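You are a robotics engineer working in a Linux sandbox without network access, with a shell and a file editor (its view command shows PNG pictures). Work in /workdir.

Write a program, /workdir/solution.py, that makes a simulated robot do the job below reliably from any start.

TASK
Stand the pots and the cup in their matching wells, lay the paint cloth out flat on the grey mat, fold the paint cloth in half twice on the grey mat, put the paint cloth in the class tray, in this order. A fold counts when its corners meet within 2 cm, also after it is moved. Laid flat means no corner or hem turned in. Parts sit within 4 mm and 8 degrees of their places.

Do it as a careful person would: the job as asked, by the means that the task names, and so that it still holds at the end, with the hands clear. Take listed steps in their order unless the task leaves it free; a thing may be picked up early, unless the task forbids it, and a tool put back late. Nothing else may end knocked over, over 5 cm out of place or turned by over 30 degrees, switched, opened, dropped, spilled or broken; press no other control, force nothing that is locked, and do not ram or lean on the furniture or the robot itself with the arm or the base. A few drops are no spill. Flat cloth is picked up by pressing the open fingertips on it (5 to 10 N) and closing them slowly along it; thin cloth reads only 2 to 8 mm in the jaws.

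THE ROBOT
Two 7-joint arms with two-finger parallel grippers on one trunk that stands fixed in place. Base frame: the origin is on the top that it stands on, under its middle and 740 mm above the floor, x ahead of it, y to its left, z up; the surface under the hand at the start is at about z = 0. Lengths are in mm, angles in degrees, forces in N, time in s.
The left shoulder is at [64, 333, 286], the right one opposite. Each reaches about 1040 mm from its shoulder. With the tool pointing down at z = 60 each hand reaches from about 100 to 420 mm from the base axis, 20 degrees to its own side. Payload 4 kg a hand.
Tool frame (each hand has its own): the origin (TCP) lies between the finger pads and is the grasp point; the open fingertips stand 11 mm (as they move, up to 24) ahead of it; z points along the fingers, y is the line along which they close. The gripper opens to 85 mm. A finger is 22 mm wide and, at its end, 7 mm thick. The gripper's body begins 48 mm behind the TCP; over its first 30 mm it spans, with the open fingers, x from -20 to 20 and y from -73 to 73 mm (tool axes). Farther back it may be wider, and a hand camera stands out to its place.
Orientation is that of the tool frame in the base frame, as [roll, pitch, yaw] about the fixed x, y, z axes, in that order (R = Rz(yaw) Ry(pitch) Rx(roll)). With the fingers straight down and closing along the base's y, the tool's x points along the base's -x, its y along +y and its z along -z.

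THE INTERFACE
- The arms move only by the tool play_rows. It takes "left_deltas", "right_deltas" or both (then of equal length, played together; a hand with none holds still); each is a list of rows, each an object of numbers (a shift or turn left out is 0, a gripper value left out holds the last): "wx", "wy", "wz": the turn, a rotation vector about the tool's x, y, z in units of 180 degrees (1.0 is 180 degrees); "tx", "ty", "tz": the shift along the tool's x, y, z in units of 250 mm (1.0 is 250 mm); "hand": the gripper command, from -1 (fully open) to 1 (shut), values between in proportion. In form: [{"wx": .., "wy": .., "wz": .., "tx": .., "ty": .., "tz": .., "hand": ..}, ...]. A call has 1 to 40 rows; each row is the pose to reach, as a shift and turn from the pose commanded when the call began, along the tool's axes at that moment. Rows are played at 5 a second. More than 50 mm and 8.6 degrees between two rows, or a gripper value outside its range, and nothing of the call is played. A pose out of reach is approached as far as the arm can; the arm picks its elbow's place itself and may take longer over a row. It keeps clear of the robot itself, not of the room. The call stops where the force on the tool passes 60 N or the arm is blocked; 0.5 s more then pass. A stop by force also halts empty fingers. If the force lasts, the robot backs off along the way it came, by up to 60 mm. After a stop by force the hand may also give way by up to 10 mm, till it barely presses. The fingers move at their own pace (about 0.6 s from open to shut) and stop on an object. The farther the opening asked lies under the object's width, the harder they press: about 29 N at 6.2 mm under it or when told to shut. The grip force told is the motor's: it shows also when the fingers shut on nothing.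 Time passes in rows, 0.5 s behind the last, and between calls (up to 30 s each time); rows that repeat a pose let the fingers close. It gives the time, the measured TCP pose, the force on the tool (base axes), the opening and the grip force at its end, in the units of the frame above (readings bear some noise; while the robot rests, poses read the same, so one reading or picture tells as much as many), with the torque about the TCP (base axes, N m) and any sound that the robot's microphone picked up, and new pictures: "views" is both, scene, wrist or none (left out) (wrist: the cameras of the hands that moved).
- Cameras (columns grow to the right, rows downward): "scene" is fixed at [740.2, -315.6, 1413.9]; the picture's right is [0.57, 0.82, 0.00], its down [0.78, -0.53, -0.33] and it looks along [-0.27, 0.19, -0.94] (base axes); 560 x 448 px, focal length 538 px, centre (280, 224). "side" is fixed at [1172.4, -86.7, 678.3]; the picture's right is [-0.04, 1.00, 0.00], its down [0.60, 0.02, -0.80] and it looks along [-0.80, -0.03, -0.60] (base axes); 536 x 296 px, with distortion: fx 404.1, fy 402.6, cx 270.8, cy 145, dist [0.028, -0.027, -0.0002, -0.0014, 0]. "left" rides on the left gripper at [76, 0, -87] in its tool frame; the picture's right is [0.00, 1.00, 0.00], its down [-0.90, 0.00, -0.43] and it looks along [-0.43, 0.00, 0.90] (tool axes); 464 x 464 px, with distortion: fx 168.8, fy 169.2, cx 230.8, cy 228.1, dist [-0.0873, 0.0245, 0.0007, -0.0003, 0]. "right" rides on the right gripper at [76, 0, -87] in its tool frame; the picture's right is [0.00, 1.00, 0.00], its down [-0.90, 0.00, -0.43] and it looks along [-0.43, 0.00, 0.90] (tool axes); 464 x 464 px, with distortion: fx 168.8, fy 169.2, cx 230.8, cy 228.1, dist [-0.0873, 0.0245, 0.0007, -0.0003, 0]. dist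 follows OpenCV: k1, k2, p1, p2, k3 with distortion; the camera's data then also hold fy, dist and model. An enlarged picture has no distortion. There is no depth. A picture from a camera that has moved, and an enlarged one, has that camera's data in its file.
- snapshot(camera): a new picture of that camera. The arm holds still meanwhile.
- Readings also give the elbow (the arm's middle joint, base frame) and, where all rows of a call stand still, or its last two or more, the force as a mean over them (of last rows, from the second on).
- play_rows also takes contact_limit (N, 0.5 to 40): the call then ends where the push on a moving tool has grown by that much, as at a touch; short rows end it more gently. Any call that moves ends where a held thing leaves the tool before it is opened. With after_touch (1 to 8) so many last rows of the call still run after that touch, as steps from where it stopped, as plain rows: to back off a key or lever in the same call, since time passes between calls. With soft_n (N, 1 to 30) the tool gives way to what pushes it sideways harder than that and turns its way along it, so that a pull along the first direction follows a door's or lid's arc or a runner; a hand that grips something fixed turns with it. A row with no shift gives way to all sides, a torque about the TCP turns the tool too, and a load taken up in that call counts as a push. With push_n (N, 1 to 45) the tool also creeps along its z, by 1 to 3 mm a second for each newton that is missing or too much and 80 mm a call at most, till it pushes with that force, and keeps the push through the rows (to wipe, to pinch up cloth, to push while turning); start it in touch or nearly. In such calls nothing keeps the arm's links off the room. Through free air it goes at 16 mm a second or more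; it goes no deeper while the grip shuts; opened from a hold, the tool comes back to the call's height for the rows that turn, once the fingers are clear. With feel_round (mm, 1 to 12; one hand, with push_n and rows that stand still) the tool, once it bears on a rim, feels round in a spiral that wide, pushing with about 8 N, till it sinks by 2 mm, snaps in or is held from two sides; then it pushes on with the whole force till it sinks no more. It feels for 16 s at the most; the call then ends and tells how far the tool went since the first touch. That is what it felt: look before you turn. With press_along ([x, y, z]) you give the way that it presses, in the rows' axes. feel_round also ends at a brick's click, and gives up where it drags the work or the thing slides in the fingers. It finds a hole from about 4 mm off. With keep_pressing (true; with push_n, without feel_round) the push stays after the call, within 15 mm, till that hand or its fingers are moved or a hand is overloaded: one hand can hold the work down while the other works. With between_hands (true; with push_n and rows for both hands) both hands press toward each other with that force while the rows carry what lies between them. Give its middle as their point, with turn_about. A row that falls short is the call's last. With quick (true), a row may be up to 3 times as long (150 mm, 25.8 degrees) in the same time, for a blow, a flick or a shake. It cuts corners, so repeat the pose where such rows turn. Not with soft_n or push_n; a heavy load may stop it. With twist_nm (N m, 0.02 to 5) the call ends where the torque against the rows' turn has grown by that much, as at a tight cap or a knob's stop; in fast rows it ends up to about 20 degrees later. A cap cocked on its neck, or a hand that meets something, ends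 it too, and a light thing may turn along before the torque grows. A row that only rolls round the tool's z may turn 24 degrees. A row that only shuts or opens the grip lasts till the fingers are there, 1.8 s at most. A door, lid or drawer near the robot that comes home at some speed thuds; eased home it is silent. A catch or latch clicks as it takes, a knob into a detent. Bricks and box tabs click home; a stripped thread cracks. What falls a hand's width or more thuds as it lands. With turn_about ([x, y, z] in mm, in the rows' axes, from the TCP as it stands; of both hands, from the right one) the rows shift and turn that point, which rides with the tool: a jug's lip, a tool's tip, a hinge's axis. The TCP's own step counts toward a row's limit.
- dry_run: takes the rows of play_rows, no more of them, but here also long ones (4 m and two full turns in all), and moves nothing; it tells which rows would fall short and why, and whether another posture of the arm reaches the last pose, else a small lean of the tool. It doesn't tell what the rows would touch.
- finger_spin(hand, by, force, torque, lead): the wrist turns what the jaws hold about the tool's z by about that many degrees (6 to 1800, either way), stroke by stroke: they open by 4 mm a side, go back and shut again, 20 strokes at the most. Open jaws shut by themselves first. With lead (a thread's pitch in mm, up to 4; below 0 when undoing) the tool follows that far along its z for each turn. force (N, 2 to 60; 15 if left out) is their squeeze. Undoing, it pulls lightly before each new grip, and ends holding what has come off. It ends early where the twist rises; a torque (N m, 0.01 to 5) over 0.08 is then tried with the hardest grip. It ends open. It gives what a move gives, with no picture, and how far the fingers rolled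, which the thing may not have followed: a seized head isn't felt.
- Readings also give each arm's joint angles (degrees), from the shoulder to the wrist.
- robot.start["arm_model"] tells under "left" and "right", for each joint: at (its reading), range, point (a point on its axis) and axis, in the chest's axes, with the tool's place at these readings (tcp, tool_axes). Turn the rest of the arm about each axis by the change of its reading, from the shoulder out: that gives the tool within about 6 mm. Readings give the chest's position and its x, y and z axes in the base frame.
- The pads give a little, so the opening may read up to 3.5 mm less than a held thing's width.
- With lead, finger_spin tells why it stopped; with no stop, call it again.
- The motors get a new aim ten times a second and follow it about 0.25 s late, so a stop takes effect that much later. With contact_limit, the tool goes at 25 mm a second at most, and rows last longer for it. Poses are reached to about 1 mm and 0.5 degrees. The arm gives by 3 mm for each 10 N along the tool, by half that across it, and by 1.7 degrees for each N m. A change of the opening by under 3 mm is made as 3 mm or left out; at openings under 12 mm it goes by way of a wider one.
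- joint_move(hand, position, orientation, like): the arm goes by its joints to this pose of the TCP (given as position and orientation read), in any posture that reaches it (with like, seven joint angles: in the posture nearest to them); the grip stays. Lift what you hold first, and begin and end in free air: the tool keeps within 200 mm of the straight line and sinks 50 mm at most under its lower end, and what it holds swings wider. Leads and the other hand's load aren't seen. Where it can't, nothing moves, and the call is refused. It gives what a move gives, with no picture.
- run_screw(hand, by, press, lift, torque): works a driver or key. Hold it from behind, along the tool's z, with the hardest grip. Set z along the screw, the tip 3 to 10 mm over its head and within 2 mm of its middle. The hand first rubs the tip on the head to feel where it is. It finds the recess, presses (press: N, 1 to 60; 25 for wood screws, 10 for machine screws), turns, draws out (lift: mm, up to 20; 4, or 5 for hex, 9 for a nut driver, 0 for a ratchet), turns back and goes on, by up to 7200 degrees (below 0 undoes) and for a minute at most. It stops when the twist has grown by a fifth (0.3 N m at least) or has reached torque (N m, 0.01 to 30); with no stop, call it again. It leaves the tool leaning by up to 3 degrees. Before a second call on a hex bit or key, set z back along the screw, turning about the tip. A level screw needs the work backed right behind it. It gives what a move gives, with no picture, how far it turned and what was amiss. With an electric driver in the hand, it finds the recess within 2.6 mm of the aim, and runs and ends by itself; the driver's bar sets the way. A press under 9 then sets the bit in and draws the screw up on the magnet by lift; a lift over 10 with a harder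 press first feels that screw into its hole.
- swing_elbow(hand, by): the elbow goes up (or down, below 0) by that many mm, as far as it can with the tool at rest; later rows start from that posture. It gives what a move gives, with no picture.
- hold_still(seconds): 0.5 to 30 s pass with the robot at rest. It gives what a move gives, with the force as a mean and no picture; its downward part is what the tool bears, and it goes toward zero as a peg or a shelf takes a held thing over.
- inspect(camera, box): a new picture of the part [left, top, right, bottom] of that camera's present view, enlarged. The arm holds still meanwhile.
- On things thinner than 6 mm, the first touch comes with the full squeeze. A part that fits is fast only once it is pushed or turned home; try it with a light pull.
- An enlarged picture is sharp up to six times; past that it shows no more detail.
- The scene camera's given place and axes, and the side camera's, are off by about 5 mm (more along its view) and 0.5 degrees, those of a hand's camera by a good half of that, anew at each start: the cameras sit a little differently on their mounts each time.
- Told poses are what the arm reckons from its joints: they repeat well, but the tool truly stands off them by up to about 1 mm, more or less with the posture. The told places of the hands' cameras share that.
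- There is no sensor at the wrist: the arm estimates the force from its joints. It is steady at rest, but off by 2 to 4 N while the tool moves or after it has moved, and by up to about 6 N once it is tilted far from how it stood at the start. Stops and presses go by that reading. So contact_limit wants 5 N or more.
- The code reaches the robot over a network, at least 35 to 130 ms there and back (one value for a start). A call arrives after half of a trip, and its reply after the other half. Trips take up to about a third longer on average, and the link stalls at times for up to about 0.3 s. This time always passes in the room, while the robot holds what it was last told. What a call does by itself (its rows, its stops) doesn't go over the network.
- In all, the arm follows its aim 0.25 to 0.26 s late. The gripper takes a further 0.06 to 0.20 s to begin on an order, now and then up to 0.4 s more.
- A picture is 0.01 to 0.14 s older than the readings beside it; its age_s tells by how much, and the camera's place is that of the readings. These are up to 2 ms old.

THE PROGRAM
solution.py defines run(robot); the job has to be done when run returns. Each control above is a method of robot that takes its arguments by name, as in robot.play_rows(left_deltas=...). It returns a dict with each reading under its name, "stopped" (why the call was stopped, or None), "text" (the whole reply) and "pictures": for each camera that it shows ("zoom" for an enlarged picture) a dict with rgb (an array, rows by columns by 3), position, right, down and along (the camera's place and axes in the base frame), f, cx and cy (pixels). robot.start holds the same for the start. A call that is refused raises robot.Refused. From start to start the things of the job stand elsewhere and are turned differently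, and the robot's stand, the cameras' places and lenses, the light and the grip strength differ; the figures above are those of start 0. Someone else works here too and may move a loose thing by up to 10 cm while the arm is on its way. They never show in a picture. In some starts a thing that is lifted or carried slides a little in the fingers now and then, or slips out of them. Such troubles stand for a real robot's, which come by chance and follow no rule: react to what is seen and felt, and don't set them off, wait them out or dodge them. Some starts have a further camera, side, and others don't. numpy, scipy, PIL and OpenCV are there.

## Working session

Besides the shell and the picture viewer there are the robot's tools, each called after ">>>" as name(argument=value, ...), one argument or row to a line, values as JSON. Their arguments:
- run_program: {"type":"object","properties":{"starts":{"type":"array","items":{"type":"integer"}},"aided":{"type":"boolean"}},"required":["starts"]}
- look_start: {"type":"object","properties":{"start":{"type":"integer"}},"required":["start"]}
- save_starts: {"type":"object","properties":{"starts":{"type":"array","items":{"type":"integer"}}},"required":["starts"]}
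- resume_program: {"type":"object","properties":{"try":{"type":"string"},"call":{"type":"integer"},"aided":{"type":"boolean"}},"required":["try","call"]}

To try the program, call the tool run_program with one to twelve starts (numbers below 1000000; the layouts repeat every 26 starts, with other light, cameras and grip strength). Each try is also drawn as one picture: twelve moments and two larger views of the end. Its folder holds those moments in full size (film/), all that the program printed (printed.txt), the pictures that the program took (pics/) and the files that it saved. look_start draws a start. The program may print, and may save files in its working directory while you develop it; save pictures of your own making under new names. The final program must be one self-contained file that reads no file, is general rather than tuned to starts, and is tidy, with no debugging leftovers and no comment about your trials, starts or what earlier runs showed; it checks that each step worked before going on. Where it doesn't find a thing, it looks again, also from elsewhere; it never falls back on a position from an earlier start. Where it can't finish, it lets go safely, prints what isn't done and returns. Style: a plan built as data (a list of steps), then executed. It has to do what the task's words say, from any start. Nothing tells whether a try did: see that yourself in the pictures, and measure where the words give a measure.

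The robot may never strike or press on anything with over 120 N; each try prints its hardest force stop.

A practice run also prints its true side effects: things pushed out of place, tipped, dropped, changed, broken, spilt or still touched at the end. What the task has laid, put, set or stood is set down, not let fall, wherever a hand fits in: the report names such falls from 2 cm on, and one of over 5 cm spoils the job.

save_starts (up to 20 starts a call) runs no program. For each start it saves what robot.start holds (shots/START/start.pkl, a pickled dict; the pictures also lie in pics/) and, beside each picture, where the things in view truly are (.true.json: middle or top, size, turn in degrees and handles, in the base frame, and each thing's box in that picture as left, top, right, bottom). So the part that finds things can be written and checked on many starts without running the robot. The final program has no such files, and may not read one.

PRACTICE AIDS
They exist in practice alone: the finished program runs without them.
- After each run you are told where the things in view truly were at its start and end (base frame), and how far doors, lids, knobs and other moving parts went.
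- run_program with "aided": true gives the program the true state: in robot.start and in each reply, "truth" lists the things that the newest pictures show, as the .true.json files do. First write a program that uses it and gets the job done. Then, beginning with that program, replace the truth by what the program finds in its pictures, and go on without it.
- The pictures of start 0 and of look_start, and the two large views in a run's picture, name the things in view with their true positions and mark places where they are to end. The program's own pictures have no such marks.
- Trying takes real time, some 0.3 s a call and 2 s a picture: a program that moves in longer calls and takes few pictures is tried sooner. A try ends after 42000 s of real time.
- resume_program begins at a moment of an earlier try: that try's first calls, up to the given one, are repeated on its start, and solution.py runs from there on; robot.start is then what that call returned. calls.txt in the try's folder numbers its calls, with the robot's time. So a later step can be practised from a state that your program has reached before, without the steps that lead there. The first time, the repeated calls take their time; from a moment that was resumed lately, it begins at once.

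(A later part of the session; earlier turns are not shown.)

```bash
cd /workdir && cat src/d_pots.py
```

```text
CAMERA_ON_TOOL = np.array([76.0, 0.0, -87.0])
PARK = {"left": Pose((400, 540, 330), 150), "right": Pose((460, -470, 330), 110)}
REST = Pose((420, -250, 250), 180)
ROBOT_POSTS = np.array([(0, 0, 48, 50), (52, -11, 15, 105), (52, 11, 15, 105), (25, 0, 28, 105), (-10, 0, 28, 200),
                        (-50, 0, 32, 400), (-100, 0, 50, 900), (60, -330, 58, 340), (60, 330, 58, 340)], float)
SURVEY_LOOKS = [[((400, -330), 90), ((290, -130), 130)],
                [((520, -150), 90), ((360, -430), 60), ((230, -30), 170)],
                [((560, -400), 120), ((400, 50), 120), ((300, -200), 200)]]
TILTS = (0, -4, 4, *range(-56, -7, 8), *range(8, 57, 8))


def other(hand):
    return HANDS[hand == "left"]


def look_pose(hand, target, height, yaw):
    """The pose in which the hand's camera stands straight over a place."""
    pose = Pose((0, 0, 0), yaw)
    return wound(hand, pose.but(p=at(target, height) - pose.axes @ CAMERA_ON_TOOL))


def tool_pose(hand, point, yaw, tilt, depth):
    """The pose with a point this far ahead of the TCP, tilted about the line along which the jaws close."""
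    pose = Pose((0, 0, 0), yaw, tilt * along(yaw))
    return wound(hand, pose.but(p=point - depth * pose.axes[:, 2]))


@functools.lru_cache
def hand_balls(gap):
    """Balls (x, y, z, radius in the tool frame) that cover the open hand and the wrist."""
    balls = [(0, 0, -68, 21), (76, 0, -87, 25), (40, 0, -100, 25), (0, 0, -112, 38), (0, 0, -145, 46),
             (0, 0, -190, 50), (60, 0, -170, 35), (0, 0, -250, 50), (0, 0, -310, 60)]
    for side in (-1, 1):
        balls += [(x, side * (gap / 2 + 3.5), z, 4) for x in (-8, 0, 8) for z in (20, 12)]
        balls += [(0, side * (gap / 2 + 6), -2, 12), (0, side * (gap / 2 + 16), -32, 18)]
        balls += [(0, side * y, -68, 21) for y in (25, 48)]
    return np.array(balls, float)


def clearance(pose, gap, posts):
    """The least room between the hand and upright posts (x, y, radius, top)."""
    balls = hand_balls(gap)
    centres = pose.p + balls[:, :3] @ pose.axes.T
    beside = np.hypot(centres[:, :1] - posts[:, 0], centres[:, 1:2] - posts[:, 1]) - posts[:, 2]
    above = centres[:, 2:] - posts[:, 3]
    distance = np.where((beside > 0) | (above > 0), np.hypot(np.maximum(beside, 0), np.maximum(above, 0)),
                        np.maximum(beside, above))
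    return float((distance - balls[:, 3:]).min(initial=1000.0))


def cloth_posts(views):
    """Upright posts that fill the heap of cloth."""
    grid = Grid(*TABLE, 4.0)
    seen = [view.sample(view.clear, grid.points()) for view in views]
    tops = np.zeros(grid.x.shape)
    for z in (5, 20, 35):
        cloth = [view.sample(np.maximum(view.paints["beige"], view.paints["red"]), grid.points(z)) for view in views]
        likely = np.min([1 - shown * (1 - share) for shown, share in zip(seen, cloth)], axis=0) * np.max(seen, axis=0)
        labels, _ = ndimage.label(ndimage.binary_opening(cv2.blur(likely, (3, 3)) > 0.4, np.ones((3, 3))))
        tops[labels == 1 + np.argmax(np.bincount(labels.ravel(), minlength=2)[1:])] = z + 10
    tops = np.maximum(tops, np.minimum(80, 8 * ndimage.distance_transform_edt(tops > 0)))
    keep = (tops > 0) & (np.indices(tops.shape) % 2 == 0).all(axis=0)
    return np.column_stack([grid.x[keep], grid.y[keep], np.full(keep.sum(), 7.0), tops[keep]])


class Hold:
    """How a vessel sits in a hand: at which of its heights, how far ahead of the TCP, and at what tilt."""

    def __init__(self, hand, vessel, lie, yaw, tilt, slope, depth):
        self.hand, self.vessel, self.tilt, self.slope, self.depth = hand, vessel, tilt, slope, depth
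        self.level = vessel.height / 2 if slope else vessel.height - 14
        self.hang = math.hypot(vessel.height / 2, vessel.rim) if slope else self.level
        self.width = 2 * float(np.interp((self.level + 11) / vessel.height, *vessel.profile))
        self.open = round(2 * vessel.rim + 16)
        self.point = lie.centre + (self.level - vessel.height / 2) * lie.axis
        self.grasp = tool_pose(hand, self.point, yaw, tilt, depth)

    def pose(self, point, yaw, slope):
        """The hand's pose that has the held point there, with the vessel at that slope."""
        return tool_pose(self.hand, point, yaw, self.tilt - self.slope + slope, self.depth)


Goal = collections.namedtuple("Goal", "point yaw slope in_well")


class PotWork:
    """Stands the pots and the cup in their wells."""

    def __init__(self, rig):
        self.rig = rig
        self.tray = None
        self.lies = {}
        self.stood = set()
        self.upset = set()
        self.ruled_out = collections.defaultdict(list)
        self.cloth = np.zeros((0, 4))

    def way_to(self, hand, pose):
        """A way for the hand that stays above everything on the table."""
        here = self.rig.pose(hand)
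        if norm((pose.p - here.p)[:2]) < 15 and abs(pose.yaw - here.yaw) < 15:
            return [pose]
        lifted = here.but(z=max(here.p[2], 115))
        return [lifted] + swing(hand, lifted, pose.but(z=max(pose.p[2], 115))) + [pose]

    def look(self, hand, pose, gap=None):
        self.rig.move({hand: self.way_to(hand, pose)}, gap=gap, rest=1, views="wrist")
        return self.rig.view(hand)

    def park(self, hand):
        if norm(self.rig.pose(hand).p - PARK[hand].p) > 30:
            self.rig.move({hand: self.way_to(hand, PARK[hand])})

    def barred(self, vessel):
        """Circles in which the vessel isn't looked for from afar."""
        wells = [(*self.tray.well(v), 36) for v in VESSELS if v is vessel or vessel not in self.upset]
        heap = [post[:3] for post in self.cloth if post[3] > 40 and vessel not in self.upset]
        return wells + heap + [post[:3] for post in ROBOT_POSTS] + self.ruled_out[vessel]

    def survey(self, looks):
        """Looks over the table from above and notes where the vessels and the cloth are."""
        rig, views = self.rig, []
        for target, yaw in looks:
            here = {hand: rig.pose(hand) for hand in HANDS}
            goal = {"right": look_pose("right", target, 400, yaw), "left": PARK["left"]}
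            rig.move({hand: [here[hand].but(z=max(here[hand].p[2], 150)), goal[hand]] for hand in HANDS},
                     gap=FULL_GAP, rest=1, views="wrist")
            views.append(rig.view("right"))
        self.cloth = cloth_posts(views)
        self.tray = self.tray or find_tray(views)
        for vessel in (set(VESSELS) - self.stood) if self.tray else ():
            place, sure = find_vessel(views, vessel, Grid(*TABLE, 3.0), self.barred(vessel))
            log("survey", vessel.name, place, round(sure, 2), true_xy(rig, vessel))  #D
            if sure > 0.35:
                self.lies[vessel] = Lie(at(place, vessel.height / 2), UP, 0.0)

    def look_at_tray(self, yaw, height, target=Tray.DOTS[2]):
        view = self.look("right", look_pose("right", self.tray.place(target), height, yaw))
        dots = find_dots(view, self.tray, 10)
        moved = find_tray([view], self.tray.paints) if len(dots) < 3 else None
        if moved and (not dots or len(find_dots(view, moved, 10)) > len(dots)):
            self.tray, dots = moved, find_dots(view, moved, 10)
        return view, dots

    def find_wells(self):
        """Finds the tray; its marks, seen closely from several sides, also tell how the camera sits."""
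        for looks in SURVEY_LOOKS:
            self.survey(looks)
            sightings = []
            for yaw, height in ((90, 260), (90, 190), (175, 190), (260, 200)) if self.tray else ():
                view, dots = self.look_at_tray(yaw, height)
                if len(dots) >= 3:
                    sightings.append((view, dots))
                    self.tray = fit_tray(self.tray, sightings[-1:], False)[0]
            if len(sightings) >= 2:
                tray, mount, miss = fit_tray(self.tray, sightings, True)
                log("tray", tray.centre.round(2), round(tray.yaw, 2), tray.paints, mount.round(2), miss)  #D
                if miss < 2:
                    self.tray, self.rig.mount["right"] = tray, mount
                    return
            self.tray = None
        raise Trouble("the tray's wells weren't found")

    def check_tray(self, vessel=POTS[2]):
        """Looks where the tray is now; returns that view, which shows the vessel's well from the side."""
        yaw = self.tray.yaw + (90 if self.rig.pose("right").yaw < 180 else 270)
        target = (-13.0, (Tray.DOTS[2, 1] + self.tray.local(self.tray.well(vessel))[1]) / 2)
        for height in (200, 380, 200):
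            view, dots = self.look_at_tray(yaw, height, target)
            if len(dots) >= 3 and height < 300:
                tray = fit_tray(self.tray, [(view, dots)], False)[0]
                log("  tray check", len(dots), (tray.dots() - self.tray.dots())[[0, 4], :2].round(1).tolist())  #D
                if np.abs(tray.dots() - self.tray.dots()).max() > 0.8:
                    self.tray = tray
                break
        return view

    def tray_stays(self):
        """Whether the marks that show past the held vessel are still where they were."""
        view = self.rig.view("right")
        misses = [norm(pixel - view.pixels(self.tray.dots()[k])) for k, pixel in find_dots(view, self.tray, 10).items()]
        log("  dots", np.round(misses, 2))  #D
        return bool(misses) and np.median(misses) < 2.5

    def posts(self, but):
        """The table, the tray and the other vessels."""
        posts = [(300, 0, 2000, 0), (*self.tray.place(Tray.BAY), 135, Tray.FLOOR)]
        posts += [(*self.tray.place((u, v)), 15, Tray.TOP) for u in (-106, -90, -74) for v in np.linspace(-109, 109, 15)]
        walls = [(117, v) for v in range(-120, 121, 6)] + [(u, v) for u in range(-60, 120, 6) for v in (-120, 120)]
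        posts += [(*self.tray.place(uv), 4, Tray.TOP) for uv in walls]
        for vessel, lie in self.lies.items():
            radius = vessel.rim + 1 + norm(lie.axis[:2]) * vessel.height / 3
            posts += [(*lie.centre[:2], radius, lie.centre[2] + vessel.height / 2)] * (vessel is not but)
        posts += [(*self.tray.well(v), v.rim + 1, v.height + Tray.FLOOR) for v in self.stood - {but}]
        return np.array(posts, float)

    def holds(self, hand, vessel, lie):
        """The ways to grip the vessel that leave room for the hand, each with its cost."""
        slope = math.degrees(math.acos(np.clip(lie.axis[2], -1, 1)))
        turns = [(heading(lie.axis), slope), (heading(lie.axis) + 180, -slope)]
        if abs(lie.axis[2]) > 0.98:
            turns = [(yaw, end) for yaw in range(0, 360, 10) for end in ((0,) if slope < 90 else (180, -180))]
        posts, here, found = self.posts(vessel), self.rig.pose(hand), []
        near = self.cloth[np.linalg.norm(self.cloth[:, :2] - lie.centre[:2], axis=1) < vessel.rim + 45, :2]
        best_depth = 21 if len(near) and len(turns) > 2 else 13
        for (yaw, slope), tilt, depth in itertools.product(turns, TILTS, (13, 17, 21, 24)[:4 if len(turns) == 2 else 3]):
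            hold = Hold(hand, vessel, lie, yaw, tilt, slope, depth)
            spare = posture(hand, hold.grasp)[1]
            if spare < 2 or depth == 17 and not slope:
                continue
            room, own, soft = (clearance(hold.grasp, hold.open, some) for some in (posts, ROBOT_POSTS, self.cloth))
            fingers = hold.point[:2] + np.outer((-1, 1), hold.open / 2 * along(yaw + 90))
            on_cloth = (np.linalg.norm(near[:, None] - fingers, axis=2) < 20).sum()
            if room > 1.5 and own > -14:
                found.append((2.0 * max(14 - room, 0) * (not slope) + 1.5 * max(20 - own, 0) + 3.0 * max(8 - soft, 0)
                              + 0.5 * abs(tilt) + 0.08 * max(18 - spare, 0) ** 2 + 3.0 * abs(depth - best_depth)
                              + 3.0 * on_cloth + 0.03 * abs(hold.grasp.yaw - here.yaw), hold))
        return sorted(found, key=lambda option: option[0])

    def best_goal(self, hold, wells=True):
        """Where to take a held vessel, with the cost: its well, else upright on the mat, else lying there."""
        vessel, posts, options = hold.vessel, self.posts(hold.vessel), []
        if wells and hold.hand == "right" and not hold.slope:
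            point = at(self.tray.well(vessel), Tray.FLOOR + hold.level)
            options += [(0, Goal(point, self.tray.yaw + turn, 0, True)) for turn in (90, 270)]
        for spot in (self.tray.place((u, v)) for v in (310, 390) for u in (-60, -150, 30)):
            if all(norm(lie.centre[:2] - spot) > 90 for v, lie in self.lies.items() if v is not vessel):
                bearing = heading(spot - SHOULDER[hold.hand][:2])
                options += [(100, Goal(at(spot, hold.level), bearing + turn, 0, False)) for turn in range(30, 331, 30)]
                options += [(200, Goal(at(spot, vessel.rim), bearing + turn, math.copysign(90, hold.slope), False))
                            for turn in (90, 270) if hold.slope]
        ranked = sorted(((cost + 0.05 * abs(hold.pose(*goal[:3]).yaw - hold.grasp.yaw), goal) for cost, goal in options
                         if abs(hold.tilt - hold.slope + goal.slope) < 73), key=lambda option: option[0])
        for cost, goal in ranked:
            poses = [hold.pose(goal.point, goal.yaw, slope) for slope in (goal.slope, hold.slope)]
            if (min(posture(hold.hand, pose)[1] for pose in poses) > (6 if goal.in_well else 14)
                    and clearance(poses[0], round(hold.width + 10), posts) > 1):
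                return cost, goal
        return math.inf, None

    def carry_way(self, hold, start, goal):
        """The way of a held vessel to over its goal, just clear of what stands between."""
        hand, options = hold.hand, []
        posts = np.vstack([self.posts(hold.vessel), self.cloth])
        over = hold.pose(goal.point, goal.yaw, hold.slope)
        round_the_heap = hold.pose(at(self.tray.place((-80, 160)), 0), goal.yaw, hold.slope)
        for stops in ([start, over], [start, round_the_heap, over])[:1 + goal.in_well]:
            way = [start] + [pose for a, b in zip(stops, stops[1:]) for pose in swing(hand, a, b)]
            poses = [a.toward(b, share) for a, b in zip(way, way[1:]) for share in np.linspace(0, 1, 6)]
            line = np.array([pose.p + hold.depth * pose.axes[:, 2] for pose in poses])[:, :2]
            gaps = np.linalg.norm(line[:, None] - posts[:, :2], axis=2) - posts[:, 2] - hold.vessel.rim
            close = gaps.min(axis=0) < np.clip(np.minimum(gaps[0], gaps[-1]) - 4, 2, 20)
            z = posts[close, 3].max() + 10 + hold.hang - hold.depth * start.axes[2, 2]
            z = max(z, hold.grasp.p[2] + 12)
            while z < 200 and min(clearance(pose.but(z=z), round(hold.width), posts) for pose in poses[::2]) < 7:
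                z += 10
            options.append((z + 0.15 * np.linalg.norm(np.diff(line, axis=0), axis=1).sum(), [p.but(z=z) for p in way]))
        way = min(options, key=lambda option: option[0])[1]
        if goal.slope != hold.slope:
            high = at(goal.point, hold.hang + 10)
            way += [hold.pose(high, goal.yaw, slope) for slope in np.linspace(hold.slope, goal.slope, 5)]
        return way

    def plan(self, hand, vessel, lie):
        """A hold and a goal for which the robot finds the whole way in reach, or None."""
        holds, refused = self.holds(hand, vessel, lie), []
        while holds and len(refused) < 12:
            options = []
            for cost, hold in holds:
                if options and cost > min(option[0] for option in options):
                    break
                more, goal = self.best_goal(hold)
                options.append((cost + more, hold, goal))
            _, hold, goal = min(options, key=lambda option: option[0])
            if goal is None:
                break
            log("  try", hand, round(hold.grasp.yaw), hold.tilt, round(hold.slope), hold.depth, goal, round(_, 1))  #D
            way = self.way_to(hand, hold.grasp.shifted(50 * UP)) + [hold.grasp]
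            if self.rig.reachable({hand: way + self.carry_way(hold, hold.grasp, goal) + [hold.pose(*goal[:3])]}):
                return hold, goal
            refused.append(hold)
            if len(refused) != 2 or not self.rig.reset_elbow(hand, PARK[hand] if hand == "left" else REST):
                holds = [(cost, h) for cost, h in holds
                         if abs(h.grasp.yaw - hold.grasp.yaw) > 25 or abs(h.tilt - hold.tilt) > 10]
        return None

    def sight(self, hold, lie):
        """Hovers over a standing vessel and tells where the hand's camera sees it, or None."""
        vessel = hold.vessel
        view = self.look(hold.hand, hold.grasp.but(z=vessel.height + 50), hold.open)
        place, sure = find_vessel([view], vessel, Grid.around(lie.centre, 170, 2.0), self.barred(vessel))
        seen = fit_vessel([view], vessel, at(place, vessel.height / 2), UP, (5, 0, 0))
        log("  sight", vessel.name, round(sure, 2), seen.centre.round(1), round(seen.score, 2), true_xy(self.rig, vessel))  #D
        return seen if sure > 0.4 and seen.score > (0.75 if norm(seen.centre - lie.centre) < 30 else 0.5) else None

    def examine(self, vessel, near):
        """Looks at a vessel closely from three sides; returns how it lies, or None."""
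        hand, views = "right", []
        posts, target = np.vstack([self.posts(vessel), self.cloth, ROBOT_POSTS]), at(near, 25)
        poses = [tool_pose(hand, target, yaw, tilt, depth) for yaw in range(0, 360, 20)
                 for tilt in range(-40, 41, 10) for depth in (85, 130)]
        poses = [pose for pose in poses if posture(hand, pose)[1] > 10 and clearance(pose, FULL_GAP, posts) > 20]
        for _ in range(9):
            def merit(pose):
                camera = pose.p + pose.axes @ CAMERA_ON_TOOL - target
                apart = min((norm(unit(camera) - unit(view.position - target)) for view in views), default=0.0)
                return (min(apart, 0.7) + 0.5 * min(unit(camera)[2], 0.85) - norm(camera) / 400
                        - norm(pose.lean) / 300 - abs(pose.yaw - self.rig.pose(hand).yaw) / 1200)

            if len(views) == 3 or not poses:
                break
            pose = max(poses, key=merit)
            poses = [p for p in poses if abs(p.yaw - pose.yaw) > 25 or norm(p.lean - pose.lean) > 15]
            if self.rig.reachable({hand: self.way_to(hand, pose)}):
                views.append(self.look(hand, pose, FULL_GAP))
        lie = fit_any_lie(views, vessel, near) if len(views) > 1 else None
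        log("  examine", vessel.name, len(views), lie, true_xy(self.rig, vessel))  #D
        return lie if lie and lie.score > 0.72 else None

    def lower(self, hand, pose):
        """Goes down to a pose or to the first touch; returns how high above the pose that was."""
        for _ in range(4):
            before = self.rig.now[hand + "_ft_force"][2]
            stopped = self.rig.move({hand: pose}, speed=25, contact_limit=8)
            if not stopped or self.rig.now[hand + "_ft_force"][2] > min(before + 3, 4):
                break
        return self.rig.pose(hand).p[2] - pose.p[2]

    def grip(self, hold):
        """Closes the hand on the vessel; tells whether it holds it."""
        rig, hand = self.rig, hold.hand
        rig.move({hand: self.way_to(hand, hold.grasp.shifted(32 * UP))}, gap=hold.open)
        if self.lower(hand, hold.grasp) < 4:
            rig.move({hand: hold.grasp}, gap=hold.width - hold.vessel.squeeze, rest=1)
            if self.holding(hold) and rig.gap(hand) < 2 * hold.vessel.rim + 3:
                return True
        self.let_go(hold)
        return False

    def holding(self, hold):
        return self.rig.gap(hold.hand) > hold.width - hold.vessel.squeeze + 1.8

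    def let_go(self, hold):
        here = self.rig.pose(hold.hand)
        gap = 2 * hold.vessel.rim + 10
        self.rig.play({hold.hand: [(here, gap)] * 2 + [(here.shifted(k * 15 * UP), gap) for k in (1, 2, 4)]})

    def insert(self, hold, goal):
        """Lowers the held vessel into its well; tells whether it went in."""
        rig, hand = self.rig, hold.hand
        if not self.tray_stays():
            self.check_tray(hold.vessel)
            goal = goal._replace(point=at(self.tray.well(hold.vessel), goal.point[2]),
                                 yaw=goal.yaw + wrap(2 * (self.tray.yaw + 90 - goal.yaw)) / 2)
            rig.move({hand: self.way_to(hand, hold.pose(*goal[:3]).shifted(60 * UP))})
        floor = hold.pose(*goal[:3]).shifted(-2 * UP)
        height = self.lower(hand, floor)
        log("  insert height", round(height, 2))  #D
        if 7 < height < 32 and self.holding(hold):
            down = [float(v) for v in rig.pose(hand).axes.T @ -UP]
            rig.move({hand: rig.pose(hand)}, rest=1, push_n=10, feel_round=4, press_along=down)
            log("  felt", round(rig.pose(hand).p[2] - floor.p[2], 1))  #D
            return rig.pose(hand).p[2] - floor.p[2] < max(9, height - 10)
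        return height <= 7

    def carry(self, hold, goal):
        """Takes the held vessel to its goal; returns the place at which it was set down, or None."""
        rig, hand = self.rig, hold.hand
        while goal:
            rig.move({hand: self.carry_way(hold, rig.pose(hand), goal)}, speed=170, rest=1, views="wrist")
            log("  over goal", goal.point.round(1), true_xy(rig, hold.vessel))  #D
            if not self.holding(hold):
                break
            if not goal.in_well:
                self.lower(hand, hold.pose(*goal[:3]).shifted(-4 * UP))
            elif not self.insert(hold, goal) and self.holding(hold):
                log("  insert failed")  #D
                rig.move({hand: rig.pose(hand).shifted(20 * UP)})
                goal = self.best_goal(hold, wells=False)[1]
                continue
            held = self.holding(hold)
            self.let_go(hold)
            return goal.point if held else None
        log("  DROPPED")  #D
        self.let_go(hold)
        return None

    def is_seated(self, vessel, view):
        """Whether the view shows the vessel upright in its well."""
        shown = vessel._replace(height=vessel.height + Tray.FLOOR - Tray.TOP, foot=vessel.foot + 1.2)
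        centre = at(self.tray.well(vessel), Tray.TOP + shown.height / 2)
        lie = fit_vessel([view], shown, centre, UP, (3, 0, 0))
        log("  seated?", vessel.name, (lie.centre - centre)[:2].round(1), round(lie.score, 2), round(stands_out(view, self.tray, vessel), 2), true_xy(self.rig, vessel))  #D
        return lie.score > 0.6 and norm(lie.centre - centre) < 4 and stands_out(view, self.tray, vessel) > 0.3

    def in_well(self, vessel, lie):
        seat = at(self.tray.well(vessel), Tray.FLOOR + vessel.height / 2)
        return norm(lie.centre - seat) < 4 and lie.axis[2] > math.cos(math.radians(7))

    def restand(self):
        """Looks at the wells once more, and stands again what is no longer in its own."""
        view = self.check_tray(POTS[0])
        self.stood = {vessel for vessel in VESSELS if self.is_seated(vessel, view)}
        for vessel in VESSELS:
            if vessel not in self.stood:
                self.lies[vessel] = Lie(at(self.tray.well(vessel), vessel.height / 2), UP, 0.0)
                self.stand(vessel)

    def locate(self, vessel, searches):
        """Searches for a vessel whose place isn't known; at last it may be at its own well."""
        self.survey(SURVEY_LOOKS[searches % len(SURVEY_LOOKS)])
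        if vessel in self.upset and (vessel not in self.lies or searches % 2):
            self.lies[vessel] = Lie(at(self.tray.well(vessel), vessel.height / 2), UP, 0.0)

    def stand(self, vessel):
        searches = misses = 0
        for _ in range(24):
            overtime()  #D
            if vessel not in self.lies:
                self.locate(vessel, searches)
                searches += 1
                continue
            lie = noted = self.lies.pop(vessel)
            if vessel in self.upset:
                at_tray = norm(noted.centre[:2] - self.tray.centre) < 200
                seated = at_tray and self.is_seated(vessel, self.check_tray(vessel))
                lie = None if seated else self.examine(vessel, noted.centre)
                if seated or lie and lie.score > 0.85 and self.in_well(vessel, lie):
                    self.stood.add(vessel)
                    log("STOOD", vessel.name, self.rig.now["t"])  #D
                    return
                if lie is None:
                    self.ruled_out[vessel].append((*noted.centre[:2], 25))
                    continue
            plan = self.plan("right", vessel, lie)
            if plan is None:
                self.park("right")
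                plan = self.plan("left", vessel, lie)
            if plan is None:
                self.ruled_out[vessel].append((*lie.centre[:2], 25))
                continue
            hold, goal = plan
            if vessel not in self.upset:
                lie = self.sight(hold, noted)
                if lie is None or norm(lie.centre - noted.centre) > 15:
                    self.lies[vessel] = lie or noted
                    self.upset |= {vessel} if lie is None else set()
                    self.park("left")
                    continue
                hold = Hold(hold.hand, vessel, lie, hold.grasp.yaw, hold.tilt, 0, hold.depth)
            if self.grip(hold):
                place = self.carry(hold, goal)
            else:
                misses += 1
                place = hold.point if misses % 2 else None
            self.park("left")
            self.ruled_out[vessel].clear()
            self.upset.add(vessel)
            if place is not None:
                self.lies[vessel] = Lie(at(place, vessel.height / 2), UP, 0.0)
        raise Trouble("the %s isn't in its well" % vessel.name)
```

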